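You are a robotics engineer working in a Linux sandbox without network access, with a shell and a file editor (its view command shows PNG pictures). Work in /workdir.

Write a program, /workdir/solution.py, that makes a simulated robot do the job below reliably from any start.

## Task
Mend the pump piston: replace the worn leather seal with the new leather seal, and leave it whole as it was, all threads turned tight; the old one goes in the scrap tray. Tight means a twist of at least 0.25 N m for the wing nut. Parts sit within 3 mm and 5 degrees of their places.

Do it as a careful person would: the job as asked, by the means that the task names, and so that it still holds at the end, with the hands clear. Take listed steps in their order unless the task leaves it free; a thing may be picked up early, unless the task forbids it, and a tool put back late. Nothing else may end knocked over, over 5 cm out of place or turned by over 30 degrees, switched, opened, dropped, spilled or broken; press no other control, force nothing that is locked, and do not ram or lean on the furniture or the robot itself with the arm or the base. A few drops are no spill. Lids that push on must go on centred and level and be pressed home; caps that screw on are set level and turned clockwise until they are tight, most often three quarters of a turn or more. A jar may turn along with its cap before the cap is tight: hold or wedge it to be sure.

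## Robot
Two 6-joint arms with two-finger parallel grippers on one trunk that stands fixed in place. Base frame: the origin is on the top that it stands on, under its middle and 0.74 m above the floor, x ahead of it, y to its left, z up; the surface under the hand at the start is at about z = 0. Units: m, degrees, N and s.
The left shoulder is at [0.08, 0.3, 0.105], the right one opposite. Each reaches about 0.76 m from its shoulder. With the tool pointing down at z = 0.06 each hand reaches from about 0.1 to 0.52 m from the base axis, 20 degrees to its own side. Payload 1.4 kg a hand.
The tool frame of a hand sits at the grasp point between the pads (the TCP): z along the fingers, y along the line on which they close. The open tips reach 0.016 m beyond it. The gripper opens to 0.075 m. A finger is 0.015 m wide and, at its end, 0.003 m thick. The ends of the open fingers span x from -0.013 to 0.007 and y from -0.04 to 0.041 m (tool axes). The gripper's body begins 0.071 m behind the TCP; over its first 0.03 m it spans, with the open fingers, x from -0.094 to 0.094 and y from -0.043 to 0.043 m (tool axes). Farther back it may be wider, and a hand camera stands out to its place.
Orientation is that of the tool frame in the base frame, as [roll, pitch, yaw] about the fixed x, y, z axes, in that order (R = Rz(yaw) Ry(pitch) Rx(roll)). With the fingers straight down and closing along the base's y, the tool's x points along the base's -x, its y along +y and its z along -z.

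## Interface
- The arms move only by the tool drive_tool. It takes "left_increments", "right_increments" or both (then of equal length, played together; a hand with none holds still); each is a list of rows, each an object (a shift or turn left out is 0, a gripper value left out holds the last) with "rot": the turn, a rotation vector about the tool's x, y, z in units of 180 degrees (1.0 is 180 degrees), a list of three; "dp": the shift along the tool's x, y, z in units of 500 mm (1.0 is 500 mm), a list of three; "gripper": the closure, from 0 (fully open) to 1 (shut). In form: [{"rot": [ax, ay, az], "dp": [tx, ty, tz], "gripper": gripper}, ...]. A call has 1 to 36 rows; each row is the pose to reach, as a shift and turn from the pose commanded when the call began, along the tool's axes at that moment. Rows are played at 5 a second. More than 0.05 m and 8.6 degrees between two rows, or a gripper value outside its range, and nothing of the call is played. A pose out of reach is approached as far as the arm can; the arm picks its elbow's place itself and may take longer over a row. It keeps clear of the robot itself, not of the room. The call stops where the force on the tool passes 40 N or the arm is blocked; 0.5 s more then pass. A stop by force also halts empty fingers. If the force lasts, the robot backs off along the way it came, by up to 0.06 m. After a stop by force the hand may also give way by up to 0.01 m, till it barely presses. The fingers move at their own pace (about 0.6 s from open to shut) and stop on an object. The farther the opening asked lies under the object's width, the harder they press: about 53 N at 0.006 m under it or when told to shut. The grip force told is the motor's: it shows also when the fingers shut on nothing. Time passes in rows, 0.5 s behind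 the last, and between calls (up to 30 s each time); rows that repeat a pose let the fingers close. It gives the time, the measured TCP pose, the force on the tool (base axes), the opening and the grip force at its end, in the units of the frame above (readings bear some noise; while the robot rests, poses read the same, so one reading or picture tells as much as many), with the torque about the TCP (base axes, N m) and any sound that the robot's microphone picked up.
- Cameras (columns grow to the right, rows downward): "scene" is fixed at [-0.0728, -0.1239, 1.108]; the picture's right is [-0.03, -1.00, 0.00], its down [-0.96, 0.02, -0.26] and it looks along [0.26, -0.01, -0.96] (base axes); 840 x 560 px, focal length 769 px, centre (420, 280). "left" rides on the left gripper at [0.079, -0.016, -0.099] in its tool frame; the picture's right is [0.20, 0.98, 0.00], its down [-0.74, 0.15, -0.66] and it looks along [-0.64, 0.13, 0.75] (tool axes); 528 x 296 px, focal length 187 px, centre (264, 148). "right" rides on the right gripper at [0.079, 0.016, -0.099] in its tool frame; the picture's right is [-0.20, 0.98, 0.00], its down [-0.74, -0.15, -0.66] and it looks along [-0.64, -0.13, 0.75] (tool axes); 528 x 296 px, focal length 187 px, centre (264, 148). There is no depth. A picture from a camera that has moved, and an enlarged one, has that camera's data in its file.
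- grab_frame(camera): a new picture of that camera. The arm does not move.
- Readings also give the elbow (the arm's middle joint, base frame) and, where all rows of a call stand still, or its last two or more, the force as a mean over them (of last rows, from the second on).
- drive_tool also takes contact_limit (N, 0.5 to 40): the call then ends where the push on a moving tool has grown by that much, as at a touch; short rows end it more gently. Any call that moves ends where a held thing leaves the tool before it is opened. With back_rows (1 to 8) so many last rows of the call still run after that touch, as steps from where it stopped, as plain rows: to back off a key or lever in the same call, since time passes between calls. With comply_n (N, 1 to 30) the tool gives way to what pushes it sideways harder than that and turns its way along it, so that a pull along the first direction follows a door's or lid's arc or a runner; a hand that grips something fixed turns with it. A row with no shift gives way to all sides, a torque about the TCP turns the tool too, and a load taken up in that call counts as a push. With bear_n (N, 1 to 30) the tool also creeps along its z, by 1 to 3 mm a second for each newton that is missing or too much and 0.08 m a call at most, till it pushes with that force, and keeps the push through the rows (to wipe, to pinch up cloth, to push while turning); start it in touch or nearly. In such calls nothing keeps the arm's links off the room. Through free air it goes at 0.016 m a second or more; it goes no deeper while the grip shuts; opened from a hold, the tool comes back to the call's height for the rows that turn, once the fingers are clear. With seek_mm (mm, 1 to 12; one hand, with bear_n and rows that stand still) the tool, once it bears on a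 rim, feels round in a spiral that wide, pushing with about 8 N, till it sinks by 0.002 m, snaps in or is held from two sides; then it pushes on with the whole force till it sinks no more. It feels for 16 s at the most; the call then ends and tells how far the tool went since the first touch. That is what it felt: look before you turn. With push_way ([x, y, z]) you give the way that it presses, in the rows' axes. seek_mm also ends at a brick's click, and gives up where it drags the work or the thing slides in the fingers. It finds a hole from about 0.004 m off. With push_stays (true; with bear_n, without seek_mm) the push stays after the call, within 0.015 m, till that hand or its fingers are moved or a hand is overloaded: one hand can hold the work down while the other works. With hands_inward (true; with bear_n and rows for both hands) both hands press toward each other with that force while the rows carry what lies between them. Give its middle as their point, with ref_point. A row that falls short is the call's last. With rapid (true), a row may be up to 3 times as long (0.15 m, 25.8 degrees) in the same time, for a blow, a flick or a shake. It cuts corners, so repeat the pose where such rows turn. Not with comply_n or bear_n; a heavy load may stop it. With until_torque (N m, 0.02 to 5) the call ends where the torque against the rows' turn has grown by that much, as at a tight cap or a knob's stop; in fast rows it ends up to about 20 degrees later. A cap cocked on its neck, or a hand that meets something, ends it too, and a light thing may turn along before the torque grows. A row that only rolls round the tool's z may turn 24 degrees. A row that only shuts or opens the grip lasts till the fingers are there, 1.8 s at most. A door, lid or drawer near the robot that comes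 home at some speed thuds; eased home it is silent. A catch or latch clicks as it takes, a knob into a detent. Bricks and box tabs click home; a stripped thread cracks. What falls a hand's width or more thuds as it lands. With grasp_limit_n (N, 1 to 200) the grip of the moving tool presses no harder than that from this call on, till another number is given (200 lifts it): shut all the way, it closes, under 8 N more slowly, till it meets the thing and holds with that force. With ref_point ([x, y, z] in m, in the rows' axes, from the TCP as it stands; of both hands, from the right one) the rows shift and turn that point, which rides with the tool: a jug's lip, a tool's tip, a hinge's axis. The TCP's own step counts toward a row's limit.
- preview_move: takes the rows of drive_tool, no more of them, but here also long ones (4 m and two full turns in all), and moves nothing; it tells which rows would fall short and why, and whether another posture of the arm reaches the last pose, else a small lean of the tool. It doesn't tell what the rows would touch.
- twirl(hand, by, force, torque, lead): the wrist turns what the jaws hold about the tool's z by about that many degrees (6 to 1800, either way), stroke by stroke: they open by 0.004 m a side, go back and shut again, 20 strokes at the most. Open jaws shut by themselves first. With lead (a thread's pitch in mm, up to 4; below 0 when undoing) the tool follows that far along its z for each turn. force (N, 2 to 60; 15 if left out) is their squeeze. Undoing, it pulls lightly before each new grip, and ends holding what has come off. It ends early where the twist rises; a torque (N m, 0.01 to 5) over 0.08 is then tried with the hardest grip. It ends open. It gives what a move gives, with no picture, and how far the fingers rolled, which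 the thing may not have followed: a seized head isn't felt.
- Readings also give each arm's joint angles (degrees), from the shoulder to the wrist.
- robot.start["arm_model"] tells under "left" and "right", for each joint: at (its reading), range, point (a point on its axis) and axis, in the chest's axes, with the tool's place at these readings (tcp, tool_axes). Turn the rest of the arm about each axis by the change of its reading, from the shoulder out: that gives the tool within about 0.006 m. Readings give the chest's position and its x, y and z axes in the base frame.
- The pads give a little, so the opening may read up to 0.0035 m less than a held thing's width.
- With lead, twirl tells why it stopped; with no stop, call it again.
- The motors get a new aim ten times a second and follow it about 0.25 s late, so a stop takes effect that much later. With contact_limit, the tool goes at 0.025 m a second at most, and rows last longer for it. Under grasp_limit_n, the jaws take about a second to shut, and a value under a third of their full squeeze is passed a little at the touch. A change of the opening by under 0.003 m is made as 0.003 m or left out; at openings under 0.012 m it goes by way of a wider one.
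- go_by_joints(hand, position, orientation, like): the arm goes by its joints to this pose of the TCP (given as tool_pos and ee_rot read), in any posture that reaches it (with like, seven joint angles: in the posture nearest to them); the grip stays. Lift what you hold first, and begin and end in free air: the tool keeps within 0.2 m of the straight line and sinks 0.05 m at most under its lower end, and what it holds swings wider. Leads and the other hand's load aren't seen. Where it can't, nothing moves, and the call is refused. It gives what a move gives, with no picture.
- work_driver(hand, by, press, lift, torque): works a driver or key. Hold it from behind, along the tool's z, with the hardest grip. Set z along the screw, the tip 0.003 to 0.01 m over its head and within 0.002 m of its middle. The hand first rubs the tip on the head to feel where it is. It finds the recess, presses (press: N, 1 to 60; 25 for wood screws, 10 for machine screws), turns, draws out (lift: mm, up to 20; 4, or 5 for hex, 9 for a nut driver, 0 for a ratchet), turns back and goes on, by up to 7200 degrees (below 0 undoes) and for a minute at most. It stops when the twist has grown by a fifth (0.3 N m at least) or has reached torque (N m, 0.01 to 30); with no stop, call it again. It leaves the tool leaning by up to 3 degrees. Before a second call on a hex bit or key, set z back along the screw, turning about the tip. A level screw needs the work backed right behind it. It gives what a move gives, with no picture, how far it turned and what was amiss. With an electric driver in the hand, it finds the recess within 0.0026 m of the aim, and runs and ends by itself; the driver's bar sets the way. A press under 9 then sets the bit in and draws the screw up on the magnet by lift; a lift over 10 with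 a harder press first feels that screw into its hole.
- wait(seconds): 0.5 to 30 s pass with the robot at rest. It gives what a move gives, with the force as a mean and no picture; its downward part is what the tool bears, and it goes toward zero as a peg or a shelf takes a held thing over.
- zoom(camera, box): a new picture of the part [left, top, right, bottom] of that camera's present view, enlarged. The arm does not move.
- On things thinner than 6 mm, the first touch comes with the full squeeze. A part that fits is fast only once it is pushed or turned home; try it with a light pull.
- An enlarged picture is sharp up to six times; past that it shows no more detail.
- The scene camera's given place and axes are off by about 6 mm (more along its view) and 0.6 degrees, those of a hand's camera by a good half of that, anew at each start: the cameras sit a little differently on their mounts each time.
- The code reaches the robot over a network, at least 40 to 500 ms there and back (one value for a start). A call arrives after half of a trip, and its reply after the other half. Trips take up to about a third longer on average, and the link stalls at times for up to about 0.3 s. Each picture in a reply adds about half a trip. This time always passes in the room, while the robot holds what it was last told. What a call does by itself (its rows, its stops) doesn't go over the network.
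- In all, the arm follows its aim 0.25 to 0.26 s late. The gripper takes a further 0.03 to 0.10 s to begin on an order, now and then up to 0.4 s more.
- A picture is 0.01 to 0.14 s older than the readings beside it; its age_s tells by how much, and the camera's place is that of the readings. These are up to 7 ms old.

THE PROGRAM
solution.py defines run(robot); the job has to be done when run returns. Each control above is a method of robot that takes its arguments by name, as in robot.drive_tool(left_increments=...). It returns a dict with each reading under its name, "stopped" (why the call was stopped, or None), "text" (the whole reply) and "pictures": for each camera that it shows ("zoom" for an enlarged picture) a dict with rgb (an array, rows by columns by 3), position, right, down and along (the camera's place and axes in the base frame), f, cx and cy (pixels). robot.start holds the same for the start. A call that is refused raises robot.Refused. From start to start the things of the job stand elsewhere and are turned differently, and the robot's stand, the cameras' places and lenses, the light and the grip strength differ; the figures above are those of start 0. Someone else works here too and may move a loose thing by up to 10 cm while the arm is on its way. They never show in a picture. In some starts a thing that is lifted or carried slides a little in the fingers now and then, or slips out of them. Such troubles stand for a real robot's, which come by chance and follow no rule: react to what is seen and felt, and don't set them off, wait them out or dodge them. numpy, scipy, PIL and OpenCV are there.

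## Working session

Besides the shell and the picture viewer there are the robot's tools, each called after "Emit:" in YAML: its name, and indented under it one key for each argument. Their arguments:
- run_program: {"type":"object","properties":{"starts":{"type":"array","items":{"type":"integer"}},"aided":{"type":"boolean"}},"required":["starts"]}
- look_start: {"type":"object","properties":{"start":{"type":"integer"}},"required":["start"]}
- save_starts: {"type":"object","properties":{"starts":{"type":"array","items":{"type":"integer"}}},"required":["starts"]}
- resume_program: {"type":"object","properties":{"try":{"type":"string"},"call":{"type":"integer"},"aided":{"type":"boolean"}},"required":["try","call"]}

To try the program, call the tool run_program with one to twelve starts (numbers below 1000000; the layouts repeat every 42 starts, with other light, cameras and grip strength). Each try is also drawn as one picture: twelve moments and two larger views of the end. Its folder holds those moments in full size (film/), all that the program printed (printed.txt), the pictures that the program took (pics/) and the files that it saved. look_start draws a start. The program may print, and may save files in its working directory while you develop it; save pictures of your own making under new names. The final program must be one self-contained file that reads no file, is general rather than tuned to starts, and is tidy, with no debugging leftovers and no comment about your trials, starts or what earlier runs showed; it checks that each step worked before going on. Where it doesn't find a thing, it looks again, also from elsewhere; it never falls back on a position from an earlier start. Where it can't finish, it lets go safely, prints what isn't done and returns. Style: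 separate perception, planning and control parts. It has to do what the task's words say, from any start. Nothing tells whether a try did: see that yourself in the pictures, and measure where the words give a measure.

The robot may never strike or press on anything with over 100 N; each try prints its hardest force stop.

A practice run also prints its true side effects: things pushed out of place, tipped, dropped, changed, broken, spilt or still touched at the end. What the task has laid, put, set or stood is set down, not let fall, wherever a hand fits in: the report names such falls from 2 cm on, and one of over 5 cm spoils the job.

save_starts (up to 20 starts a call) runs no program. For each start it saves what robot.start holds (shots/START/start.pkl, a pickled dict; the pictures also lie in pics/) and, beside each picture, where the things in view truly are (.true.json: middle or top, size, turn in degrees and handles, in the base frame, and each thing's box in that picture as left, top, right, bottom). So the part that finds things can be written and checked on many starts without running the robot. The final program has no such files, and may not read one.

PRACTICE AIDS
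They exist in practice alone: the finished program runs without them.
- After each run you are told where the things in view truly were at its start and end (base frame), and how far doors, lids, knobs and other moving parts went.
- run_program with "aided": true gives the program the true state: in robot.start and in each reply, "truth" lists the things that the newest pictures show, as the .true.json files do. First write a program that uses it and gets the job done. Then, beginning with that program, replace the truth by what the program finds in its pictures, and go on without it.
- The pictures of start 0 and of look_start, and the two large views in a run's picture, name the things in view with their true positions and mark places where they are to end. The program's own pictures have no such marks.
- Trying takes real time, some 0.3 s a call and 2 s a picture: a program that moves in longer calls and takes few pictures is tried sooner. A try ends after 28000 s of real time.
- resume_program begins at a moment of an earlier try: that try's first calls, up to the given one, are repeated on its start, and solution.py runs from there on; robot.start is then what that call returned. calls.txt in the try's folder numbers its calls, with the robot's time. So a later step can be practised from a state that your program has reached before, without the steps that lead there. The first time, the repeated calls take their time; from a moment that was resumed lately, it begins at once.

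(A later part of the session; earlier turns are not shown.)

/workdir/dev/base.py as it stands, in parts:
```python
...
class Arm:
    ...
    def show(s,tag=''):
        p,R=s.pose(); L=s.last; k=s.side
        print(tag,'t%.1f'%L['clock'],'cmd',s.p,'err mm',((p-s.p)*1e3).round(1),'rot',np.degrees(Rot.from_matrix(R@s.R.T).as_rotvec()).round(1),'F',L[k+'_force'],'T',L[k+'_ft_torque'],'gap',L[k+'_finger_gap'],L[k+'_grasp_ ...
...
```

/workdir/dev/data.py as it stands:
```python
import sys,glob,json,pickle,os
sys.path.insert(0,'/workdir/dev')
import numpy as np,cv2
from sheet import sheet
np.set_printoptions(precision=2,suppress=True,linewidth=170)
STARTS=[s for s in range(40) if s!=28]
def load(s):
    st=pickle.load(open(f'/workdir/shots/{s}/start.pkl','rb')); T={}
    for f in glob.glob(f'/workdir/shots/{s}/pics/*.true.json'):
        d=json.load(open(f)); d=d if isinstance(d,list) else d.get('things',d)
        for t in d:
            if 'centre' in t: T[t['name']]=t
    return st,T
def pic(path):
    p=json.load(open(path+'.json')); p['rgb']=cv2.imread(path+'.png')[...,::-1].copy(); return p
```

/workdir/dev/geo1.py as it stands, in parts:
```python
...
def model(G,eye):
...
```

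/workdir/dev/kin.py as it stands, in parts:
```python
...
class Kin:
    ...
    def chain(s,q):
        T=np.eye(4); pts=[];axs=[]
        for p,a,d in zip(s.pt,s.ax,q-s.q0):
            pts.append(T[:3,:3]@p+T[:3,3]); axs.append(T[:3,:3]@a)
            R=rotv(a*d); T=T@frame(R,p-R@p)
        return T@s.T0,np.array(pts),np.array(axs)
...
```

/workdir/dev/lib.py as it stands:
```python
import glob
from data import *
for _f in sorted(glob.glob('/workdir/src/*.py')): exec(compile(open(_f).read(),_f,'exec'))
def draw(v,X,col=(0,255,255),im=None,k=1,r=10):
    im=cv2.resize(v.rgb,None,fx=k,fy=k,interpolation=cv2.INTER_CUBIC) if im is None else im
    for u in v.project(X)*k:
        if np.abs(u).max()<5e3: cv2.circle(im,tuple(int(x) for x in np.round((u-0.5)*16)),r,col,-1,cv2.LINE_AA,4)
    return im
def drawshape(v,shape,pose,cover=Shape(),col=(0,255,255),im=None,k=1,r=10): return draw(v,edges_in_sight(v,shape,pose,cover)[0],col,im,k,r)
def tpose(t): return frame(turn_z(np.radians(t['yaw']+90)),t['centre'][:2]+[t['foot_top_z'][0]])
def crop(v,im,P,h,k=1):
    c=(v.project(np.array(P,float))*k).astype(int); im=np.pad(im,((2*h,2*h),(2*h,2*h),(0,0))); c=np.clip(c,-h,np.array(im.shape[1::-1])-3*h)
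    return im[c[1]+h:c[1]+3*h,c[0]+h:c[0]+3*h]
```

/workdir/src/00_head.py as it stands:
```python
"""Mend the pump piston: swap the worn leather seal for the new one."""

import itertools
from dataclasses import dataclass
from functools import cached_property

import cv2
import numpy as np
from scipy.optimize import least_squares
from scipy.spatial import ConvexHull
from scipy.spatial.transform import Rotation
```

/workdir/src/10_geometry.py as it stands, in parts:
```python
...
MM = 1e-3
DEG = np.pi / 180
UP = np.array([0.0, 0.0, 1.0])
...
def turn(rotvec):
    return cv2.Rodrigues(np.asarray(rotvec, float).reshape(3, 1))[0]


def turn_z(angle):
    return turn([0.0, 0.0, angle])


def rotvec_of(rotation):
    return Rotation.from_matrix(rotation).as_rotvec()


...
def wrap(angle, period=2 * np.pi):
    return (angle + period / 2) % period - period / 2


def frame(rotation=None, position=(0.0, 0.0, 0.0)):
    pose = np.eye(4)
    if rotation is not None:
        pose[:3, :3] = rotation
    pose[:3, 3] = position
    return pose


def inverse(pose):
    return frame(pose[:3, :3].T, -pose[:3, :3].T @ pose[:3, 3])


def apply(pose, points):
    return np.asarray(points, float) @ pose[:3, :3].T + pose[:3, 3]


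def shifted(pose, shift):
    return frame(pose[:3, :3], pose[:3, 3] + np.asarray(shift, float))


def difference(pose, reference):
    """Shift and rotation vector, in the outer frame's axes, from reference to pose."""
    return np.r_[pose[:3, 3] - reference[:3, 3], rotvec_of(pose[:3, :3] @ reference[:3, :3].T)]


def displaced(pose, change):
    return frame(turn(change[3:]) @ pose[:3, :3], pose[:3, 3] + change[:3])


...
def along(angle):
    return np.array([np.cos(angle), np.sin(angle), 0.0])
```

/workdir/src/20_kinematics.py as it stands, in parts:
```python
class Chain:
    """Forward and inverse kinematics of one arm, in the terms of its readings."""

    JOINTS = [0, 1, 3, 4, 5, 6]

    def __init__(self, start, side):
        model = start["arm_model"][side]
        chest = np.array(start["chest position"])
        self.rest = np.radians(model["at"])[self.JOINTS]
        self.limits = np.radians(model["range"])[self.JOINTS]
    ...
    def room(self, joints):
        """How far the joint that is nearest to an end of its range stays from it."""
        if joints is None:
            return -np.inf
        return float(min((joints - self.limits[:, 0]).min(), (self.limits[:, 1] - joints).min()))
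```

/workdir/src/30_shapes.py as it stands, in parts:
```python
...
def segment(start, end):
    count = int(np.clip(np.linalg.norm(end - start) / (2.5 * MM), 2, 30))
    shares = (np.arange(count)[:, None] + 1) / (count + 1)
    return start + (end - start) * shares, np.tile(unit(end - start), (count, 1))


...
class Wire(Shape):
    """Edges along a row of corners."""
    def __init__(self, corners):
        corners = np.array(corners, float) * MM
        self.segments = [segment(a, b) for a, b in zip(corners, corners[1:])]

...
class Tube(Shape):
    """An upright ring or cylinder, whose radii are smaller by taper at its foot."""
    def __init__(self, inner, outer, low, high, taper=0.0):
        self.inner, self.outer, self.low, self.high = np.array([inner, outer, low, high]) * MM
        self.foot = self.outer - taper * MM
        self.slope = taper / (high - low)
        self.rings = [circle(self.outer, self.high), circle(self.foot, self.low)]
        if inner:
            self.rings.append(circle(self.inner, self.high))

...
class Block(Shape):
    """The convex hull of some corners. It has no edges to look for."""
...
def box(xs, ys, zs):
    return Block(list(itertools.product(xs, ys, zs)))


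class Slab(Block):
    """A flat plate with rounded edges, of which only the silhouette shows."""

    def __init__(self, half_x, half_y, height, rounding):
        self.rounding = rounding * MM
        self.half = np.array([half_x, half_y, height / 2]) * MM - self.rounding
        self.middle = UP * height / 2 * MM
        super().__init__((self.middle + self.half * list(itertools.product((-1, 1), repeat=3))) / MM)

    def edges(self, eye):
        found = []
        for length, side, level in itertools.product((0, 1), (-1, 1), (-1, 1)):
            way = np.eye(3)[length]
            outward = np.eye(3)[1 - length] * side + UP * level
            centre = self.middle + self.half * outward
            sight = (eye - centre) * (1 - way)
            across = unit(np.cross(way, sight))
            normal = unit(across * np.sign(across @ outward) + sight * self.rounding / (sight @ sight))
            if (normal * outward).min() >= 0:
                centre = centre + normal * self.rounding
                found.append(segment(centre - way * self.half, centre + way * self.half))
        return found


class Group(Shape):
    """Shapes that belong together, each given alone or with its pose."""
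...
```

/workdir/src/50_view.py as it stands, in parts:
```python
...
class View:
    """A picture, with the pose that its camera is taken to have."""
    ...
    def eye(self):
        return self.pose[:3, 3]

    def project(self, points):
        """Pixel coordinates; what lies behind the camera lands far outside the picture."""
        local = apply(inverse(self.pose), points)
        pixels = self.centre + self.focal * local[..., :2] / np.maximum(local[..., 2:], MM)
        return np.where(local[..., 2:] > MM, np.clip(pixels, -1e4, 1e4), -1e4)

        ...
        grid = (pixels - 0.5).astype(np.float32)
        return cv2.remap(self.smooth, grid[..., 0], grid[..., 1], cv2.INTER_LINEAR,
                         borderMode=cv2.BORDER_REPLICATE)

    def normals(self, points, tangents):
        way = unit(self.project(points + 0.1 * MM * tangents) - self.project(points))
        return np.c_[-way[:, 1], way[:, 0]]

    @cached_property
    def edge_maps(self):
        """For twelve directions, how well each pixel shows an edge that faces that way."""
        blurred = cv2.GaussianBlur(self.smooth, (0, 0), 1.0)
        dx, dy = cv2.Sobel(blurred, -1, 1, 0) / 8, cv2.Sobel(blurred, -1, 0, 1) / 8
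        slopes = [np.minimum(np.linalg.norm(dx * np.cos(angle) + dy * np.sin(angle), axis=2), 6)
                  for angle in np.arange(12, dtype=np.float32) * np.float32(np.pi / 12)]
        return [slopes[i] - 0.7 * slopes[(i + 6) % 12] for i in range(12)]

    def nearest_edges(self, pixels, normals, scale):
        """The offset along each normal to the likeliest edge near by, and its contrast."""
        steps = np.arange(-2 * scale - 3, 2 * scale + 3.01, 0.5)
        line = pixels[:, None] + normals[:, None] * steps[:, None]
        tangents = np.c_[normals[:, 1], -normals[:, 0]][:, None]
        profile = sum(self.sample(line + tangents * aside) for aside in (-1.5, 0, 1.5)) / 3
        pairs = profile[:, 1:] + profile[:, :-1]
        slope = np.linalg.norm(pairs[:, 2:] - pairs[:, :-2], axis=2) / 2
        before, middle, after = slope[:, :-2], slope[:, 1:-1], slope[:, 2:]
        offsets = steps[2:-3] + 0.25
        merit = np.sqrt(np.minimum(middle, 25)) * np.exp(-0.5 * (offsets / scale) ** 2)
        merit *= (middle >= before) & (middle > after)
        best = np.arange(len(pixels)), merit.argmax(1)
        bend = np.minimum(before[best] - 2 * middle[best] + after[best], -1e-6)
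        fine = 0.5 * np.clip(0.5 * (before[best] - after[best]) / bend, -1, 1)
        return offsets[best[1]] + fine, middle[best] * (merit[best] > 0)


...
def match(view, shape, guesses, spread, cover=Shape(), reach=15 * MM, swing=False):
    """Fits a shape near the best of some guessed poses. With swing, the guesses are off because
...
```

View /workdir/view/a.png

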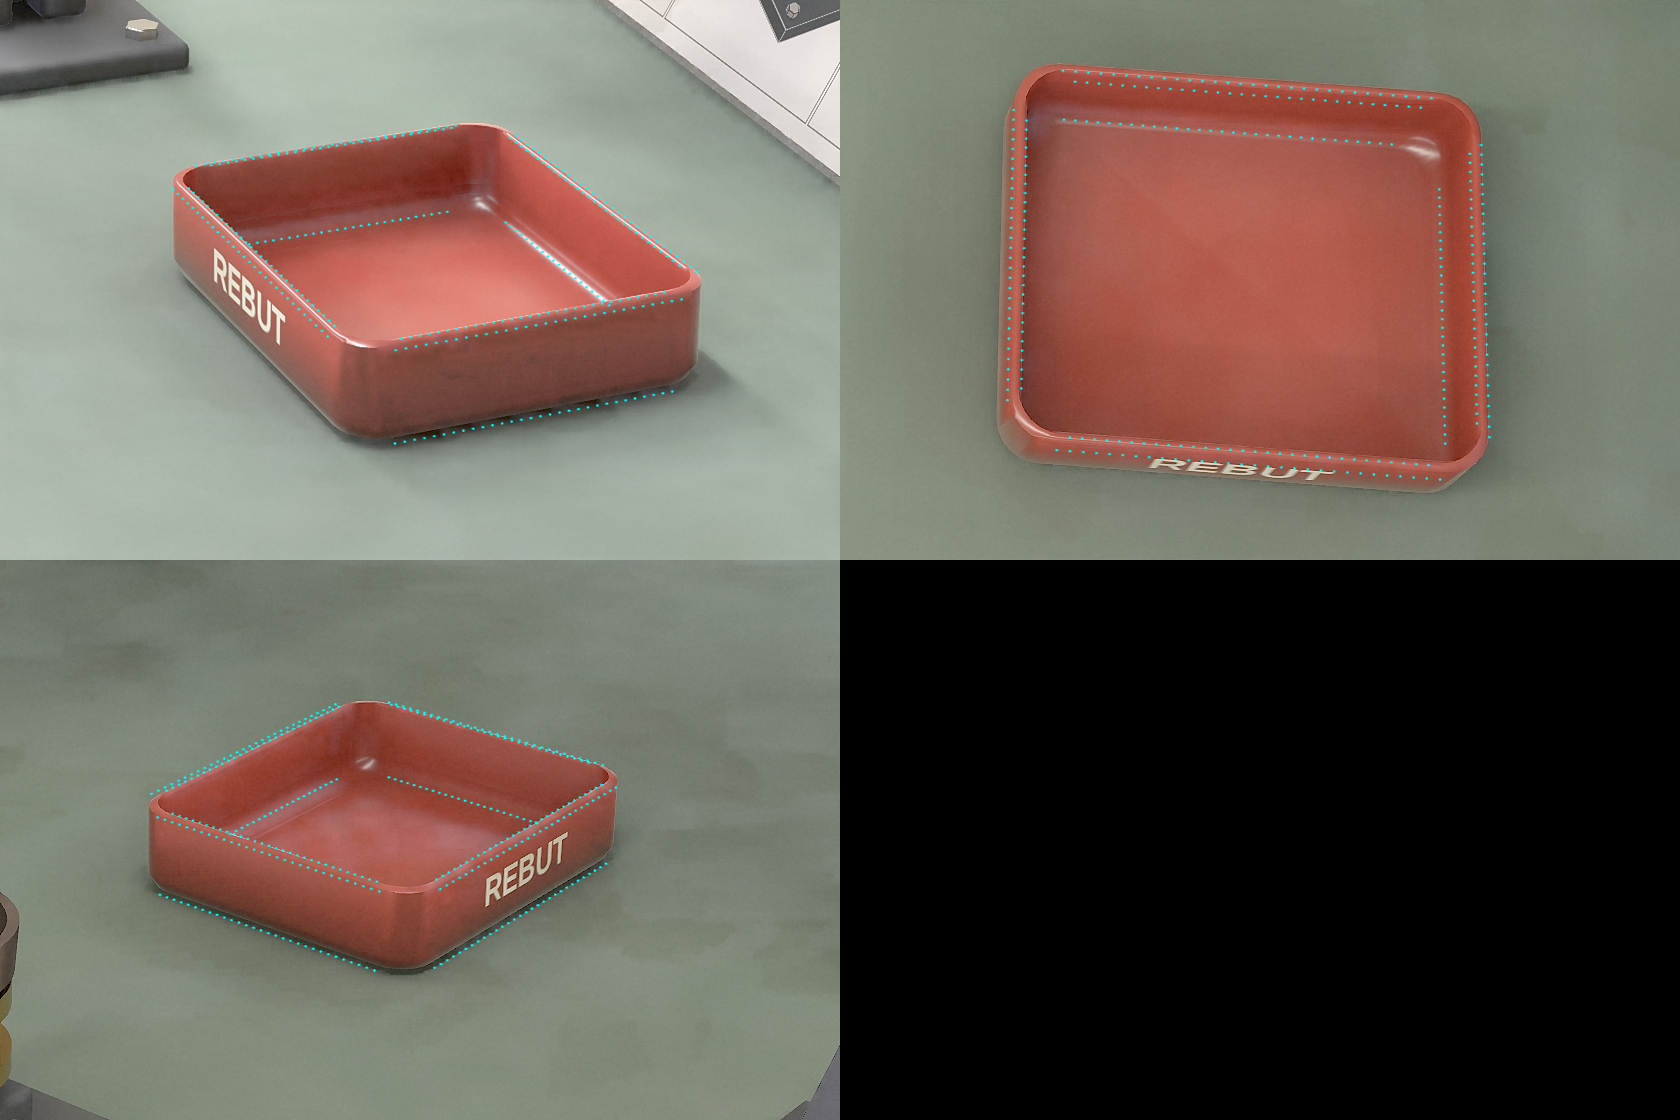

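```bash
cd /workdir; python - <<'E'
s=open('src/30_shapes.py').read()
s=s.replace('''    def __init__(self, half_x, half_y, height, rounding):
        self.rounding = rounding * MM
''','''    def __init__(self, half_x, half_y, height, rounding, corner=0.0):
        self.rounding, self.corner = rounding * MM, corner * MM
''')
s=s.replace('''                centre = centre + normal * self.rounding
                found.append(segment(centre - way * self.half, centre + way * self.half))
        return found
''','''                centre, half = centre + normal * self.rounding, way * (self.half - self.corner)
                found.append(segment(centre - half, centre + half))
        return found

    def distance(self, points):
        return super().distance(points) - self.rounding
''')
s=s.replace('"""A flat plate with rounded edges, of which only the silhouette shows."""','"""A flat box with rounded edges, of which only the silhouette shows."""')
open('src/30_shapes.py','w').write(s)
s=open('src/50_view.py').read()
s=s.replace('''    def nearest_edges(''','''    @cached_property
    def tints(self):
        """Each pixel's red-green, blue-green and brightness, as logarithms against the table's."""
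        red, green, blue = np.moveaxis(np.log(self.smooth + 4), 2, 0)
        tints = np.dstack([red - green, blue - green, (red + green + blue) / 3])
        table = (tints[..., 0] < 0.03) & (tints[..., 0] + tints[..., 1] < -0.18)
        return tints - (np.median(tints[table], axis=0) if table.any() else 0.0)

    def likeness(self, colour, points):
        """From 0 to 1, how much each point shows a colour; unknown ones get a middling value."""
        pixels = self.project(points)
        inside = self.inside(pixels, 0)
        columns, rows = np.moveaxis(np.where(inside[..., None], pixels, 0).astype(int), -1, 0)
        apart = np.square((self.tints - colour.tint) / colour.spread).sum(2)
        return np.where(inside, 1 / (1 + (apart[rows, columns] / 4) ** 2), 0.3)

    def nearest_edges(''')
s+='''
def colour_score(view, thing, rotation, positions):
    """How well a thing's colours, and the table around it, show at each of some positions."""
    shares = [view.likeness(colour, positions[:, None] + points @ rotation.T).mean(1)
              for colour, points in thing.probes]
    return np.prod(shares, axis=0) ** (1 / len(shares))


def sweep(view, thing, centre, radius, count=3):
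    """The likeliest poses of a thing on the table around centre, by colour, with their scores."""
    steps = np.arange(-radius, radius + MM, thing.grid)
    spots = np.array(list(itertools.product(steps, steps, [0.0]))) + centre
    spots = spots[(np.linalg.norm(spots - centre, axis=1) <= radius) & (spots[:, 0] > 0.03)]
    spots = spots[view.inside(view.project(spots), -60)]
    if not len(spots):
        return []
    yaws = np.arange(-thing.symmetry / 2, thing.symmetry / 2 - DEG, 10 * DEG) if thing.symmetry else [0.0]
    scores = np.array([colour_score(view, thing, turn_z(yaw), spots) for yaw in yaws])
    found = []
    for _ in range(count):
        yaw, spot = np.unravel_index(scores.argmax(), scores.shape)
        found.append((float(scores.max()), frame(turn_z(yaws[yaw]), spots[spot])))
        scores[:, np.linalg.norm(spots - spots[spot], axis=1) < 5 * thing.grid] = 0
    return found

'''
open('src/50_view.py','w').write(s)
E
cat > src/40_things.py <<'E'

# ======================================================================== the things

@dataclass(frozen=True)
class Colour:
    tint: tuple
    spread: tuple


GREEN = Colour((0.0, 0.0, 0.0), (0.04, 0.06, 0.5))
BLACK = Colour((0.12, 0.13, -0.5), (0.04, 0.06, 0.3))
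WHITE = Colour((0.16, 0.09, 0.55), (0.05, 0.08, 0.25))
STEEL = Colour((0.19, 0.05, 0.0), (0.04, 0.06, 0.35))
BROWN = Colour((0.26, -0.05, -0.53), (0.06, 0.08, 0.3))
BRASS = Colour((0.39, -0.55, -0.3), (0.12, 0.22, 0.6))
TAN = Colour((0.47, -0.26, 0.05), (0.08, 0.11, 0.3))
RED = Colour((1.05, 0.0, -0.35), (0.25, 0.18, 0.4))


@dataclass(eq=False)
class Thing:
    """probes are colours, each with the points where it should show. symmetry is the turn after
    which the thing looks the same, 0 if it is round. grid is the step of a search for it."""

    name: str
    shape: Shape
    probes: list
    symmetry: float
    grid: float


@dataclass(eq=False)
class Part(Thing):
    """A thing that goes on the rod. seat is the height of its foot there, width is what the jaws
    close on, tips is how high over its foot they end, and squeeze is their force."""

    radius: float
    seat: float
    width: float
    tips: float
    squeeze: float


def lattice(xs, ys, zs):
    return np.array(list(itertools.product(xs, ys, zs)), float) * MM


def rounds(*radii_and_heights):
    return np.array([(along(angle) * radius + UP * height) * MM for radius, height in radii_and_heights
                     for angle in np.arange(10) * np.pi / 5])


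def border(half_x, half_y, height):
    return np.vstack([lattice((-half_x, half_x), np.linspace(-0.7, 0.7, 4) * half_y, [height]),
                      lattice(np.linspace(-0.7, 0.7, 4) * half_x, (-half_y, half_y), [height])])


def bolt_head(x, y):
    rim = [(x + 5.9 * np.cos(a), y + 5.9 * np.sin(a)) for a in np.arange(7) * np.pi / 3]
    return Group([Wire([(*corner, 14) for corner in rim]),
                  Block([(*corner, z) for corner in rim for z in (10, 14)])])


def wing(side):
    profile = [(9, 1), (16, 3), (24.3, 13), (24, 19), (20.5, 23), (14, 21), (9.7, 13)]
    faces = [[(x, side * y, z) for y, z in profile] for x in (-2, 2)]
    return Group([Block(faces[0] + faces[1]), Wire(faces[0]), Wire(faces[1])])


def on_board(shares, ys):
    """Points on the leaflet's sloping face, by their share of its height."""
    return np.array([(-96 + 136 * share, y, 265 * share) for share in shares for y in ys])


ROD_TOP = 127 * MM
TRAY_FLOOR = 4 * MM

PISTON = Thing("piston", Group([
    Slab(45, 65, 10, 3), *(bolt_head(x, y) for x in (-32, 32) for y in (-52, 52)),
    box((-26, 26), (-29, 29), (10, 37)), Tube(0, 5, 30, 126), Tube(0, 4, 126, 127),
    Tube(0, 28, 46, 52), Tube(0, 17.7, 52, 65), Tube(0, 28, 65, 72)]),
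    [(BLACK, border(37, 57, 8)), (GREEN, border(62, 82, 5)), (BRASS, rounds((20, 80), (27, 60)))],
    symmetry=np.pi, grid=10 * MM)

TRAY = Thing("scrap tray", Slab(55, 65, 30, 2.5, corner=10),
             [(RED, np.vstack([border(47, 57, 15), rounds((20, 15))])), (GREEN, border(72, 82, 15))],
             symmetry=np.pi, grid=10 * MM)

BOARD = on_board((0, 1), (-210, 210))[[0, 1, 3, 2, 0]]
LEAFLET = Thing("leaflet", Group([Wire(BOARD), Block([*BOARD, (96, -210, 0), (96, 210, 0)])]),
                [(WHITE, on_board((0.06, 0.25, 0.5), np.linspace(-195, 195, 10)) * MM),
                 (GREEN, np.vstack([lattice([-115], np.linspace(-200, 200, 10), [0]),
                                    lattice((-85, -55), (-235, 235), [0])]))],
                symmetry=np.pi, grid=20 * MM)

SEAL_SHAPE = Group([Tube(26.6, 30, 3, 17, taper=1.3), Tube(5.6, 25.3, 0, 4)])
WORN_SEAL, NEW_SEAL = (
    Part(name, SEAL_SHAPE, [(colour, rounds((13, 9), (24, 9))), (GREEN, rounds((42, 9)))], 0, 5 * MM,
         radius=30 * MM, seat=72 * MM, width=60 * MM, tips=4 * MM, squeeze=15)
    for name, colour in (("worn seal", BROWN), ("new seal", TAN)))

FOLLOWER = Part("follower", Group([Tube(5.6, 24.5, 0, 6), Tube(5.6, 12, 6, 26)]),
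                [(BRASS, rounds((19, 4), (9, 15))), (GREEN, rounds((36, 4)))], 0, 5 * MM,
                radius=24.5 * MM, seat=76 * MM, width=24 * MM, tips=11 * MM, squeeze=40)

SPACER = Part("spacer", Tube(5.6, 17, 0, 12),
              [(WHITE, rounds((12, 9))), (GREEN, rounds((27, 6)))], 0, 4 * MM,
              radius=17 * MM, seat=102 * MM, width=34 * MM, tips=3 * MM, squeeze=40)

NUT = Part("wing nut", Group([Tube(5, 10, 0, 12), wing(1), wing(-1)]),
           [(STEEL, np.vstack([rounds((7.5, 8)), lattice([0], (-20, -15, 15, 20), (12, 17))])),
            (GREEN, np.vstack([rounds((36, 8)), lattice((-19, 19), (-12, 0, 12), [6])]))], np.pi, 4 * MM,
           radius=25 * MM, seat=114 * MM, width=49 * MM, tips=8 * MM, squeeze=40)

E
cat > dev/t.py <<'E'
import sys; sys.path.insert(0,'dev')
from lib import *
import time
for s in STARTS:
    st,T=load(s); v=View(st['pictures']['scene']); out=[]
    for n,th in(('piston body',PISTON),('new leather seal',NEW_SEAL),('scrap tray',TRAY),('leaflet',LEAFLET)):
        t=time.time(); c=sweep(v,th,np.array([0.3,0,0]),0.65); P=tpose(T[n]); d=difference(c[0][1],P)
        out.append('%s %.2f/%.2f %3d %3d t%.1f'%(n[:4],c[0][0],c[1][0],np.hypot(*d[:2])*1e3,wrap(d[5],th.symmetry or 1e-9)/DEG,time.time()-t))
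    print('%2d'%s,' | '.join(out))
E
python dev/t.py
```

```text
 0 pist 0.77/0.44   0   0 t2.0 | new  0.98/0.61   6   0 t0.2 | scra 0.54/0.44  59 -89 t1.3 | leaf 0.78/0.73  57   3 t0.8
 1 pist 0.82/0.45   0   0 t1.7 | new  0.99/0.59   0   0 t0.2 | scra 0.94/0.73  10   0 t1.3 | leaf 0.83/0.75   8  -2 t0.8
 2 pist 0.73/0.43  14   0 t1.9 | new  0.89/0.60  16   0 t0.2 | scra 0.92/0.70  22   0 t1.5 | leaf 0.71/0.65  25  -2 t0.9
 3 pist 0.76/0.41   0   0 t1.9 | new  0.93/0.63   8   0 t0.2 | scra 0.94/0.71   9   0 t1.4 | leaf 0.86/0.71   1  -3 t0.8
 4 pist 0.65/0.48  19   0 t2.0 | new  0.53/0.44  21   0 t0.2 | scra 0.87/0.65  19   0 t1.5 | leaf 0.80/0.74  15  -2 t0.8
 5 pist 0.80/0.41  10   0 t2.0 | new  0.93/0.65   7   0 t0.2 | scra 0.98/0.75  10   0 t1.4 | leaf 0.80/0.78  90  -5 t0.8
 6 pist 0.77/0.45   0   0 t1.8 | new  0.95/0.59   7   0 t0.2 | scra 0.98/0.77  14   0 t1.5 | leaf 0.92/0.72  10   2 t0.9
 7 pist 0.71/0.49   0   0 t2.1 | new  0.84/0.56   1   0 t0.3 | scra 0.63/0.50  39 -80 t1.5 | leaf 0.77/0.72 138 -15 t0.8
 8 pist 0.62/0.54  10  10 t1.9 | new  0.46/0.45   9   0 t0.2 | scra 0.72/0.70  19 -89 t1.4 | leaf 0.83/0.78  22   4 t0.8
 9 pist 0.78/0.45  14  -9 t2.0 | new  0.98/0.64  13   0 t0.2 | scra 0.87/0.70  14   0 t1.4 | leaf 0.85/0.73  17   0 t0.9
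10 pist 0.76/0.55  10   0 t2.1 | new  0.92/0.66   3   0 t0.2 | scra 0.96/0.75  10   0 t1.2 | leaf 0.89/0.76  11   0 t0.8
11 pist 0.80/0.42  19   0 t1.9 | new  0.96/0.63  24   0 t0.2 | scra 0.96/0.74  31   0 t1.4 | leaf 0.78/0.68  65   6 t0.9
12 pist 0.78/0.47  10   0 t1.9 | new  0.93/0.59  13   0 t0.2 | scra 0.57/0.47  60  10 t1.4 | leaf 0.79/0.73  20   0 t0.8
13 pist 0.75/0.40   0  -9 t1.8 | new  0.96/0.63   3   0 t0.2 | scra 0.75/0.59  31 -29 t1.4 | leaf 0.72/0.71 158  87 t0.8
14 pist 0.71/0.41   9   0 t1.9 | new  0.92/0.57  16   0 t0.2 | scra 0.62/0.51  36  40 t1.3 | leaf 0.76/0.68  36   4 t0.9
15 pist 0.75/0.44   0   0 t2.0 | new  0.97/0.61   8   0 t0.2 | scra 0.96/0.73   0   0 t1.4 | leaf 0.86/0.79   4  -5 t0.9
16 pist 0.74/0.42  14  10 t2.0 | new  0.97/0.60  15   0 t0.2 | scra 0.97/0.73  14   0 t1.4 | leaf 0.71/0.69  23   1 t0.9
17 pist 0.77/0.43   0   0 t1.8 | new  0.98/0.59   5   0 t0.2 | scra 0.94/0.74  10  10 t1.3 | leaf 0.87/0.76  11   1 t0.8
18 pist 0.75/0.43   0   0 t1.8 | new  0.95/0.62   9   0 t0.2 | scra 0.94/0.69  14   0 t1.5 | leaf 0.82/0.75  22   3 t0.9
19 pist 0.73/0.43   9   0 t1.9 | new  0.96/0.59  12   0 t0.2 | scra 0.92/0.69   0   0 t1.4 | leaf 0.88/0.76  15   0 t0.8
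20 pist 0.64/0.48  22  20 t1.7 | new  0.56/0.49  19   0 t0.2 | scra 0.77/0.76  42 -89 t1.2 | leaf 0.72/0.71 181  46 t0.7
21 pist 0.75/0.49   0   0 t1.7 | new  0.93/0.66   4   0 t0.2 | scra 0.94/0.69   0  -9 t1.2 | leaf 0.86/0.74  11  -2 t0.8
22 pist 0.65/0.43   9   0 t1.6 | new  0.88/0.65   6   0 t0.1 | scra 0.62/0.51  50  70 t1.1 | leaf 0.79/0.77  13   0 t0.7
23 pist 0.69/0.44   0   0 t1.9 | new  0.92/0.64   8   0 t0.2 | scra 0.93/0.72   9   0 t1.6 | leaf 0.84/0.81  13   2 t0.9
24 pist 0.66/0.37  14  -9 t1.9 | new  0.86/0.57  16   0 t0.2 | scra 0.61/0.48  39 -19 t1.3 | leaf 0.80/0.69  19   1 t0.8
25 pist 0.75/0.45   9   0 t1.8 | new  0.92/0.67  12   0 t0.2 | scra 0.97/0.76   0   0 t1.3 | leaf 0.83/0.69  20  -1 t0.7
26 pist 0.64/0.38  22   0 t1.7 | new  0.96/0.60  21   0 t0.2 | scra 0.95/0.72  22   0 t1.2 | leaf 0.78/0.78  34   5 t0.7
27 pist 0.74/0.44   9   0 t1.6 | new  0.94/0.57  14   0 t0.2 | scra 0.97/0.74  19   0 t1.2 | leaf 0.91/0.71  11   0 t0.7
29 pist 0.80/0.46   9   0 t1.6 | new  0.86/0.64   9   0 t0.2 | scra 0.97/0.74  14   0 t1.2 | leaf 0.73/0.71  17   5 t0.7
30 pist 0.74/0.43   0   0 t1.6 | new  0.94/0.59   5   0 t0.2 | scra 0.93/0.68  10   0 t1.2 | leaf 0.88/0.76  14   0 t0.8
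31 pist 0.66/0.41  10   0 t1.6 | new  0.88/0.60  14   0 t0.2 | scra 0.81/0.72  14   0 t1.1 | leaf 0.84/0.74  13  -3 t0.8
32 pist 0.73/0.45  10  -9 t1.9 | new  0.93/0.59   1   0 t0.2 | scra 0.95/0.69   0  -9 t1.4 | leaf 0.80/0.79  11   1 t0.8
33 pist 0.74/0.41   9   0 t1.9 | new  0.98/0.67   6   0 t0.2 | scra 0.74/0.59  22  80 t1.2 | leaf 0.80/0.72  57  -2 t0.7
34 pist 0.78/0.42   5  15 t1.8 | new  0.96/0.61   9   0 t0.2 | scra 0.61/0.55  41  -4 t1.4 | leaf 0.85/0.75   6  -4 t0.9
35 pist 0.60/0.43  14   0 t1.8 | new  0.83/0.55   9   0 t0.2 | scra 0.73/0.63  20  10 t1.2 | leaf 0.75/0.73  94   6 t0.8
36 pist 0.72/0.49  20   0 t1.9 | new  0.93/0.60  15   0 t0.2 | scra 0.94/0.71  10   0 t1.3 | leaf 0.81/0.75  15  -5 t0.8
37 pist 0.80/0.44   9   0 t1.7 | new  0.98/0.63  10   0 t0.2 | scra 0.96/0.74  14   0 t1.1 | leaf 0.85/0.76  12   0 t0.7
38 pist 0.73/0.50   0   0 t1.7 | new  0.97/0.60   6   0 t0.2 | scra 0.91/0.64   0  10 t1.2 | leaf 0.85/0.72  16   1 t0.7
39 pist 0.64/0.50  22  -9 t1.6 | new  0.82/0.53  21   0 t0.2 | scra 0.81/0.67  19 -89 t1.2 | leaf 0.82/0.71  70   0 t0.7
```

```bash
cd /workdir; cat > dev/t.py <<'E'
import pickle,numpy as np
np.set_printoptions(precision=2,suppress=True,linewidth=200)
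log=pickle.load(open('runs/010_start10/log.pkl','rb'))
for j in range(6):
    out=[]
    for a,b in zip(log,log[1:]):
        if b[0]==('pulse',j): out.append('%.1f>%.2f'%(np.degrees(b[1][0][j]-a[2][j]),np.degrees(b[2][j]-a[2][j])))
    print(j,' '.join(out))
print([round(b[6]-a[6],2) for a,b in zip(log,log[1:])][:12])
E
python dev/t.py; grep -h -i -o ".\{80\}out of reach.\{200\}" runs/*/printed.txt | head -3; head -5 runs/010_start10/calls.txt; grep -l -i "stopped\|blocked" runs/*/printed.txt
```

```text
0 0.4>0.08 0.5>0.05 0.6>0.04 0.6>0.02 0.8>0.00 0.8>0.08 1.0>0.05 1.0>0.18 -0.4>0.06 -0.5>0.02 -0.6>-0.20 -0.6>0.10 -0.8>-0.14 -0.8>0.11 -1.0>-0.11 -1.0>0.01
1 1.0>0.01 1.3>-0.00 1.6>-0.00 1.6>0.10 2.0>0.23 2.0>0.16 2.5>0.74 2.5>0.76 -1.0>0.06 -1.3>-0.02 -1.6>0.00 -1.6>0.00 -2.0>-0.02 -2.0>0.02 -2.5>-0.23 -2.5>-0.06
2 1.0>0.00 1.3>-0.01 1.6>-0.02 1.6>0.00 2.0>0.27 2.0>0.30 2.5>0.56 2.5>0.36 -1.0>-0.02 -1.3>-0.04 -1.6>-0.02 -1.6>0.04 -2.0>-0.10 -2.0>-0.03 -2.5>-0.40 -2.5>-0.40
3 1.0>0.02 1.3>-0.05 1.6>0.03 1.6>0.02 2.0>0.15 2.0>0.09 2.5>0.33 2.5>0.13 -1.0>-0.00 -1.3>0.03 -1.6>-0.00 -1.6>0.02 -2.0>-0.07 -2.0>0.02 -2.5>-0.07 -2.5>-0.12
4 1.0>0.09 1.3>0.01 1.6>-0.00 1.6>-0.01 2.0>-0.05 2.0>0.24 2.5>0.23 2.5>0.23 -1.0>-0.01 -1.3>-0.05 -1.6>-0.09 -1.6>-0.13 -2.0>-0.23 -2.0>-0.23 -2.5>-0.45 -2.5>-0.53
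5 1.0>0.11 1.3>0.02 1.6>0.09 1.6>0.14 2.0>0.22 2.0>0.09 2.5>0.43 2.5>0.26 -1.0>0.00 -1.3>0.06 -1.6>-0.12 -1.6>-0.14 -2.0>-0.35 -2.0>-0.27 -2.5>-0.76 -2.5>-0.67
[1.1, 0.8, 0.8, 0.8, 0.8, 0.7, 0.8, 0.8, 0.8, 0.8, 0.8, 0.8]
1 1.2 s go_by_joints
2 2.0 s drive_tool
3 3.1 s drive_tool
4 3.9 s drive_tool
5 4.7 s drive_tool
runs/005_start10/printed.txt
```

```bash
cd /workdir; grep -i "reach\|short\|blocked" runs/00[3-7]*/printed.txt | cut -c1-600 | head -5
python - <<'E'
s=open('src/20_kinematics.py').read()
s=s.rstrip('\n')+'''


class Calibration:
    """Where the tool truly is at given joint readings, learnt from sightings of a known thing.

    Its errors are the joints' zeros, a shift of the arm's base, and a shift and turn of the tool."""

    SPREAD = np.r_[[2 * DEG] * 6, 15 * MM, 15 * MM, 5 * MM, [3 * MM] * 3, [0.4 * DEG] * 3]
    NOISE = np.r_[[0.8 * MM] * 3, [0.25 * DEG] * 3]

    def __init__(self, chain):
        self.chain = chain
        self.errors = np.zeros(15)
        self.sightings = []

    def pose(self, joints, errors=None):
        errors = self.errors if errors is None else errors
        tool = self.chain.pose(joints + errors[:6]) @ displaced(np.eye(4), errors[9:])
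        return shifted(tool, errors[6:9])

    def joints(self, pose):
        flange = shifted(pose, -self.errors[6:9]) @ inverse(displaced(np.eye(4), self.errors[9:]))
        joints = self.chain.joints(flange)
        return None if joints is None else joints - self.errors[:6]

    def learn(self, joints, seen_from_tool, true_pose):
        self.sightings.append((joints, seen_from_tool, true_pose))

        def misfit(scaled):
            misses = [difference(self.pose(angles, scaled * self.SPREAD) @ seen, true) / self.NOISE
                      for angles, seen, true in self.sightings]
            return np.concatenate([*misses, scaled])

        scaled = least_squares(misfit, self.errors / self.SPREAD, loss="soft_l1", f_scale=2, max_nfev=12).x
        self.errors = scaled * self.SPREAD

'''
s=s.replace('\nclass Chain:','\n# ======================================================================== kinematics\n\nclass Chain:')
open('src/20_kinematics.py','w').write(s)
E
cat > src/45_hand.py <<'E'

# ======================================================================== the hand
# Corners in the tool frame, in mm. A finger's y counts outward from its inner face.

OPEN = 75 * MM
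PAD = np.array([1.0, 0.0, 11.0]) * MM
KNUCKLE = [(-36, 0, -27), (-36, 12, -27), (10, 0, -27), (10, 14, -27)]
FINGER_TIP = [(7, 0, 15.7), (7, 2.7, 15.7), (-4.5, 0, 15.7), (-4.5, 2.7, 15.7),
              (-18, 0, 0), (-18, 5, 0), (8, 5.2, 0), *KNUCKLE]
FINGER_ROOT = [*KNUCKLE, *itertools.product((-94, 12), (0, 30), (-71, -55))]
FINGER_EDGES = [[(7, 2.7, 15), (7, 5.2, 0), (7, 7.2, -11)], [(7, 0, 15.7), (-4.5, 0, 15.7), (-18, 0, 0)]]
HAND_BODY = [list(itertools.product(*spans)) for spans in (
    ((-94, 8), (-43, 43), (-101, -71)), ((-76, -12), (-32, 32), (-200, -101)),
    ((-12, 94), (-28, 28), (-120, -86)))]


def on_both_fingers(corners, gap):
    return [(np.array(corners, float) + [0, gap / MM / 2, 0]) * [1, side, 1] for side in (1, -1)]


def finger_edges(gap):
    return Group([Wire(corners) for edge in FINGER_EDGES for corners in on_both_fingers(edge, gap)])


def hand_blocks(gap):
    return [*on_both_fingers(FINGER_TIP, gap), *on_both_fingers(FINGER_ROOT, gap), *HAND_BODY]


def fingers_shape(gap):
    return Group([Block(corners) for corners in hand_blocks(gap)[:5]])


@cache
def hand_points(gap):
    """Points spread through the hand, for telling how near it comes to things."""
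    corners = [np.array(block, float) for block in hand_blocks(gap)]
    between = [np.linspace(a, b, int(np.linalg.norm(b - a) / 10) + 2)
               for block in corners for a, b in itertools.combinations(block, 2)]
    points = np.vstack(corners + between)
    return points[np.unique(np.round(points / 14), axis=0, return_index=True)[1]] * MM


def grip_of(part, pitch):
    """The part's pose in the tool frame when it is taken with the fingers leaning by pitch."""
    upright = turn([0, -pitch, 0]) @ np.diag([-1.0, 1.0, -1.0])
    height = part.tips + 6 * MM * np.sin(pitch) + 4.7 * MM * np.cos(pitch)
    return inverse(frame(upright, UP * height - upright @ PAD))

E
sed -i 's/from functools import cached_property/from functools import cache, cached_property/' src/00_head.py
cat > src/70_control.py <<'E'

# ======================================================================== control

class Setback(Exception):
    """A step did not work out."""


class Arm:
    """One arm. Its joints are soft and stick, so commands lead the motion by the friction."""

    FRICTION = np.array([0.4, 1.0, 1.0, 1.15, 1.15, 1.0]) * DEG
    FINE_JOINTS = [1, 3, 4]

    def __init__(self, robot, side):
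        self.robot, self.side = robot, side
        self.chain = Chain(robot.start, side)
        self.model = Calibration(self.chain)
        self.readings = robot.start
        self.mount = inverse(self.read_pose()) @ View(robot.start["pictures"][side]).pose
        self.command = None
        self.breakaway = np.full((2, 6), 1.7 * DEG)
        self.part = self.grip = None

    def reading(self, name):
        return self.readings[f"{self.side}_{name}"]

    def read_pose(self):
        rotation = Rotation.from_euler("xyz", self.reading("ee_rot"), degrees=True).as_matrix()
        return frame(rotation, self.reading("tool_pos"))

    @property
    def joints(self):
        joints = self.chain.joints(self.read_pose())
        return np.radians(self.reading("joint angles"))[Chain.JOINTS] if joints is None else joints

    @property
    def pose(self):
        return self.model.pose(self.joints)

    @property
    def gap(self):
        return self.reading("finger_gap")

    def solve(self, pose):
        joints = self.model.joints(pose)
        if self.chain.room(joints) < 0:
            raise Setback(f"a pose is out of the {self.side} arm's reach")
        return joints

    def within_range(self, joints):
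        return np.clip(joints, self.chain.limits[:, 0] + 0.8 * DEG, self.chain.limits[:, 1] - 0.8 * DEG)

    def relax(self):
        """Aims the arm at where it stands: it stops pressing, and its aim is known."""
        joints = self.within_range(self.joints)
        pose = self.chain.pose(joints)
        angles = Rotation.from_matrix(pose[:3, :3]).as_euler("xyz", degrees=True)
        self.readings = self.robot.go_by_joints(hand=self.side, position=pose[:3, 3].tolist(),
                                                orientation=angles.tolist())
        self.command = joints

    def rows_between(self, start, end):
        """Joint angles from start to end, in as few rows as the robot accepts."""
        change = difference(self.chain.pose(end), self.chain.pose(start))
        size = max(np.linalg.norm(change[:3]) / (45 * MM), np.linalg.norm(change[3:]) / (8.3 * DEG))
        return list(np.linspace(start, end, int(size) + 2)[1:])

    def play(self, aims, gap=None, **options):
        """Commands joint angles row by row. Gives the reason if the robot stopped short."""
        if self.command is None:
            self.relax()
        aims = [self.command, *map(self.within_range, aims)]
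        aims = [row for pair in zip(aims, aims[1:]) for row in self.rows_between(*pair)]
        closure = {} if gap is None else {"gripper": float(np.clip(1 - gap / OPEN, 0, 1))}
        while aims:
            origin, rows = inverse(self.chain.pose(self.command)), []
            while aims and len(rows) < 36:
                step = origin @ self.chain.pose(aims[0])
                rotation = rotvec_of(step[:3, :3]) / np.pi
                if np.linalg.norm(rotation) > 0.9:
                    break
                rows.append({"dp": (step[:3, 3] / 0.5).tolist(), "rot": rotation.tolist(), **closure})
                self.command = aims.pop(0)
            self.readings = self.robot.drive_tool(**{f"{self.side}_increments": rows}, **options)
            stopped = self.readings["stopped"]
            if stopped or "out of reach" in self.readings["text"]:
                self.command = None
                return stopped or "out of reach"
        return None

    def glide(self, path, rest=True, **options):
        """Follows a path of joint angles. With rest, the aim ends on the path's end, not past it."""
        anchor, way, aims = self.joints, np.zeros(6), []
        for joints in path:
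            moving = np.abs(joints - anchor) > 0.2 * DEG
            way = np.where(moving, np.sign(joints - anchor), way)
            anchor = np.where(moving, joints, anchor)
            aims.append(joints + way * self.FRICTION)
        return self.play(aims + [aims[-1], path[-1]] * rest, **options)

    def straight(self, pose, step=12 * MM, start=None):
        """The joint angles along a straight line to a pose."""
        start = self.pose if start is None else start
        change = difference(pose, start)
        count = int(max(np.linalg.norm(change[:3]) / step, np.linalg.norm(change[3:]) / (5 * DEG))) + 1
        return [self.solve(displaced(start, change * (i + 1) / count)) for i in range(count)]

    def trim(self, point, target, tolerance):
        """Nudges a point of the tool frame onto a target, by pulses that just unstick the joints."""
        fine = self.FINE_JOINTS
        for _ in range(8):
            before, pose = self.joints, self.pose
            miss = target - apply(pose, point)
            if np.linalg.norm(miss * [1, 1, 0.5]) < tolerance:
                return True
            jacobian = self.chain.jacobian(before + self.model.errors[:6])
            levers = (jacobian[:3].T + np.cross(jacobian[3:].T, pose[:3, :3] @ point))[fine]
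            need = np.zeros(6)
            need[fine] = np.linalg.solve(levers.T, miss)
            need[fine] *= np.linalg.norm(levers * need[fine, None] * [1, 1, 0.5], axis=1) > tolerance / 2
            need = np.clip(need, -0.8 * DEG, 0.8 * DEG)
            way = np.sign(need)
            side = (way > 0).astype(int), np.arange(6)
            if self.play([before + way * self.breakaway[side] + 1.5 * need, before + need / 2]):
                return False
            shortfall = (need - (self.joints - before)) * way
            self.breakaway[side] = np.clip(self.breakaway[side] + 1.3 * shortfall, 0.9 * DEG, 3 * DEG)
        return False

    def set_gap(self, gap, **options):
        if self.command is None:
            self.relax()
        return self.play([self.command] * 2, gap=gap, **options)

    def picture(self, points=None):
        """A view from the hand's camera, enlarged onto some points if they are given."""
        return take_view(self.robot, self.side, self.pose @ self.mount, points)

E
python - <<'E'
s=open('/workdir/src/70_control.py').read()
s=s.replace('''        self.mount = inverse(self.read_pose()) @ View(robot.start["pictures"][side]).pose
''','''        self.camera = Camera(robot, side)
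        self.mount = inverse(self.read_pose()) @ self.camera.whole.pose
''').replace('''        return take_view(self.robot, self.side, self.pose @ self.mount, points)
''','''        return self.camera.picture(self.pose @ self.mount, points)
''')
open('/workdir/src/70_control.py','w').write(s)
s=open('/workdir/src/50_view.py').read()
s=s.replace('''@dataclass
class Match:''','''class Camera:
    """One of the robot's cameras. Each view gets the pose that the caller takes it to have."""

    def __init__(self, robot, name):
        self.robot, self.name = robot, name
        self.whole = View(robot.start["pictures"][name])

    def picture(self, pose, points=None):
        """A new view, enlarged onto some points where they are given."""
        if points is None:
            return View(self.robot.grab_frame(camera=self.name)["pictures"][self.name], pose)
        size = self.whole.size
        pixels = np.clip(self.whole.project(apply(self.whole.pose @ inverse(pose), points)), 0, size)
        half = size / 2 * np.clip((np.ptp(pixels, axis=0) / size).max(), 1 / 4, 1)
        middle = np.clip((pixels.min(0) + pixels.max(0)) / 2, half, size - half)
        corners = [int(round(edge)) for edge in (*(middle - half), *(middle + half))]
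        picture = self.robot.zoom(camera=self.name, box=corners)["pictures"]["zoom"]
        return View(picture, pose)


@dataclass
class Match:''')
open('/workdir/src/50_view.py','w').write(s)
E
cat > dev/t.py <<'E'
import sys; sys.path.insert(0,'dev')
from lib import *
for s in (10,8):
  log,st=pickle.load(open(f'runs/008_start{s}/log.pkl','rb'))
  for side,rd,p in log:
    tool=frame(Rotation.from_euler('xyz',rd[side+'_ee_rot'],degrees=True).as_matrix(),rd[side+'_tool_pos']); gap=rd[side+'_finger_gap']
    if gap<0.03: continue
    v=View(p); M=inverse(tool)@v.pose; v.pose=M
    m=match(v,finger_edges(gap),[np.eye(4)],np.r_[[.005]*3,[1e-4]*3],reach=0.012)
    print(s,side,'f',round(p['f']),gap,'read',M[:3,3]*1e3,'true',(M[:3,3]-m.pose[:3,3])*1e3,round(m.support,2),round(m.seen,2))
E
python dev/t.py; python dev/tips.py
```

```text
runs/005_start10/printed.txt:{'stopped': None, 'text': 'left hand would fall short: row 5, 6, 7, 8, 9, 10, 11 (row 5: joint 4 at its end (1 is at the shoulder); short by 0.006 m and 0.0 degrees; no clear posture reaches the last pose from here; it does with the tool turned by [0.0, -15.0, 0.0] degrees about the base axes)', 'left hand would fall short': 'row 5, 6, 7, 8, 9, 10, 11 (row 5: joint 4 at its end (1 is at the shoulder); short by 0.006 m and 0.0 degrees; no clear posture reaches the last pose from here; it does with the tool turned by [0.0, -15.0, 0.0] degrees about the base axes)', '
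runs/006_start10/printed.txt: t3.5 cmd [0.29  0.07  0.165] e [-0.1  8.7 -1.5] [-1.9 -0.3  1.3] F [-6.5, 6.2, -6.0] T [-0.13, -0.01, -0.08] g 0.075 0.1  left hand out of reach, approached as far as the arm can: row 8 (row 8: joint 4 at its end (1 is at the shoulder); short by 0.01 m and 2.0 degrees)
runs/007_start10/printed.txt:0.026000000000000002 [ 0.  21.8 69.1 89.1 90.  -0. ] left hand would fall short: row 1 (row 1: joint 4 at its end (1 is at the shoulder); short by 0.004 m and 0.0 degrees; no clear posture reaches the la
runs/007_start20/printed.txt:0.026000000000000002 [-0.  21.9 69.  89.1 90.  -0. ] left hand would fall short: row 1 (row 1: joint 4 at its end (1 is at the shoulder); short by 0.005 m and 0.0 degrees; no clear posture reaches the la
runs/007_start8/printed.txt:0.026000000000000002 [-0.  21.8 69.1 89.1 90.  -0. ] right hand would fall short: row 1 (row 1: joint 4 at its end (1 is at the shoulder); short by 0.005 m and 0.0 degrees; no clear posture reaches the l
10 left f 582 0.075 read [ 79.05 -16.21 -99.65] true [ 76.36 -14.82 -97.19] 0.97 1.0
10 left f 308 0.075 read [ 79.05 -16.21 -99.65] true [ 76.36 -14.81 -96.85] 1.0 1.0
10 left f 582 0.06 read [ 79.08 -16.07 -99.65] true [ 76.34 -14.66 -97.14] 0.96 1.0
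10 left f 308 0.06 read [ 79.08 -16.07 -99.65] true [ 76.34 -14.64 -96.81] 1.0 1.0
10 left f 582 0.049 read [ 78.93 -15.8  -99.51] true [ 76.31 -14.67 -97.05] 0.94 1.0
10 left f 308 0.049 read [ 78.93 -15.8  -99.51] true [ 76.29 -14.64 -96.64] 1.0 1.0
10 left f 582 0.034 read [ 79.01 -15.74 -99.51] true [ 76.13 -14.54 -96.7 ] 0.94 1.0
10 left f 308 0.034 read [ 79.01 -15.74 -99.51] true [ 76.08 -14.5  -96.25] 0.97 1.0
10 right f 582 0.075 read [ 79.23  16.59 -99.5 ] true [ 78.92  15.47 -95.69] 0.51 1.0
10 right f 308 0.075 read [ 79.31  16.54 -99.5 ] true [ 79.44  15.34 -96.22] 0.52 1.0
10 right f 582 0.06 read [ 79.26  16.46 -99.6 ] true [ 78.09  15.05 -94.57] 0.52 1.0
10 right f 308 0.06 read [ 79.25  16.46 -99.5 ] true [  83.45   13.88 -103.74] 0.99 1.0
10 right f 582 0.049 read [ 79.12  16.43 -99.6 ] true [ 76.47  14.82 -92.11] 0.52 1.0
10 right f 308 0.049 read [ 79.12  16.43 -99.6 ] true [ 78.46  14.52 -95.29] 0.5 1.0
10 right f 582 0.034 read [ 79.13  16.55 -99.46] true [ 80.04  17.62 -98.13] 0.04 1.0
10 right f 308 0.034 read [ 79.13  16.55 -99.46] true [  83.32   13.82 -103.49] 1.0 1.0
8 left f 582 0.0751 read [ 79.04 -15.97 -99.81] true [  78.85  -13.75 -100.27] 0.98 1.0
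8 left f 308 0.0751 read [ 79.04 -15.97 -99.71] true [  78.89  -13.76 -100.11] 1.0 1.0
8 left f 582 0.0599 read [ 78.9  -15.94 -99.81] true [  78.52  -13.68 -100.03] 0.95 1.0
8 left f 308 0.0599 read [ 78.9  -15.94 -99.81] true [ 78.51 -13.67 -99.69] 1.0 1.0
8 left f 582 0.0488 read [ 78.96 -15.78 -99.77] true [ 78.41 -13.58 -99.56] 0.94 1.0
8 left f 308 0.0488 read [ 79.02 -15.86 -99.77] true [ 78.35 -13.58 -99.27] 0.99 1.0
8 left f 582 0.034 read [ 78.93 -15.92 -99.77] true [ 78.37 -13.73 -99.9 ] 0.92 1.0
8 left f 308 0.034 read [ 78.93 -15.92 -99.77] true [ 78.31 -13.7  -99.53] 0.96 1.0
8 right f 582 0.0751 read [ 76.36  15.8  -95.78] true [ 77.93  16.19 -92.09] 0.46 0.98
8 right f 308 0.0751 read [ 76.36  15.8  -95.78] true [ 79.01  17.02 -93.76] 0.55 1.0
8 right f 582 0.0599 read [ 76.23  15.79 -95.98] true [ 76.99  16.4  -90.83] 0.43 0.98
8 right f 308 0.0599 read [ 76.31  15.73 -95.88] true [ 76.74  16.27 -90.44] 0.52 1.0
8 right f 582 0.0488 read [ 76.39  15.79 -95.85] true [ 75.61  15.56 -91.66] 0.28 1.0
8 right f 308 0.0488 read [ 76.4   15.79 -95.95] true [ 75.65  16.21 -88.58] 0.53 1.0
8 right f 582 0.034 read [ 76.29  15.98 -95.95] true [ 76.18  16.35 -95.6 ] 0.21 1.0
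8 right f 308 0.034 read [ 76.29  15.98 -95.95] true [ 73.    15.81 -84.47] 0.39 1.0
10 left read mount [ 78.93 -15.8  -99.61] range 132.13 extra 3.25 tip-cam [-69.47  14.7  112.4 ] ang [31.69 31.68 31.69 31.71 31.71] [31.73 31.74 31.74 31.75 31.72] mid [14.8  14.69 14.71 14.62 14.65]
10 right read mount [ 79.07  16.29 -99.29] range 142.04 extra 3.28 tip-cam [-76.86 -13.9  119.45] ang [32.69 32.66 32.66 32.75 32.71] [32.89 32.82 32.79 32.85 32.81] mid [-13.93 -13.88 -13.84 -13.86 -13.97]Traceback (most recent call last):
  File "/workdir/dev/tips.py", line 21, in <module>
    tips.sort(); rows.append((gap,tips[0][0],tips[1][0],np.degrees(tips[0][1]),np.degrees(tips[1][1])))
                                             ~~~~^^^
IndexError: list index out of range
```

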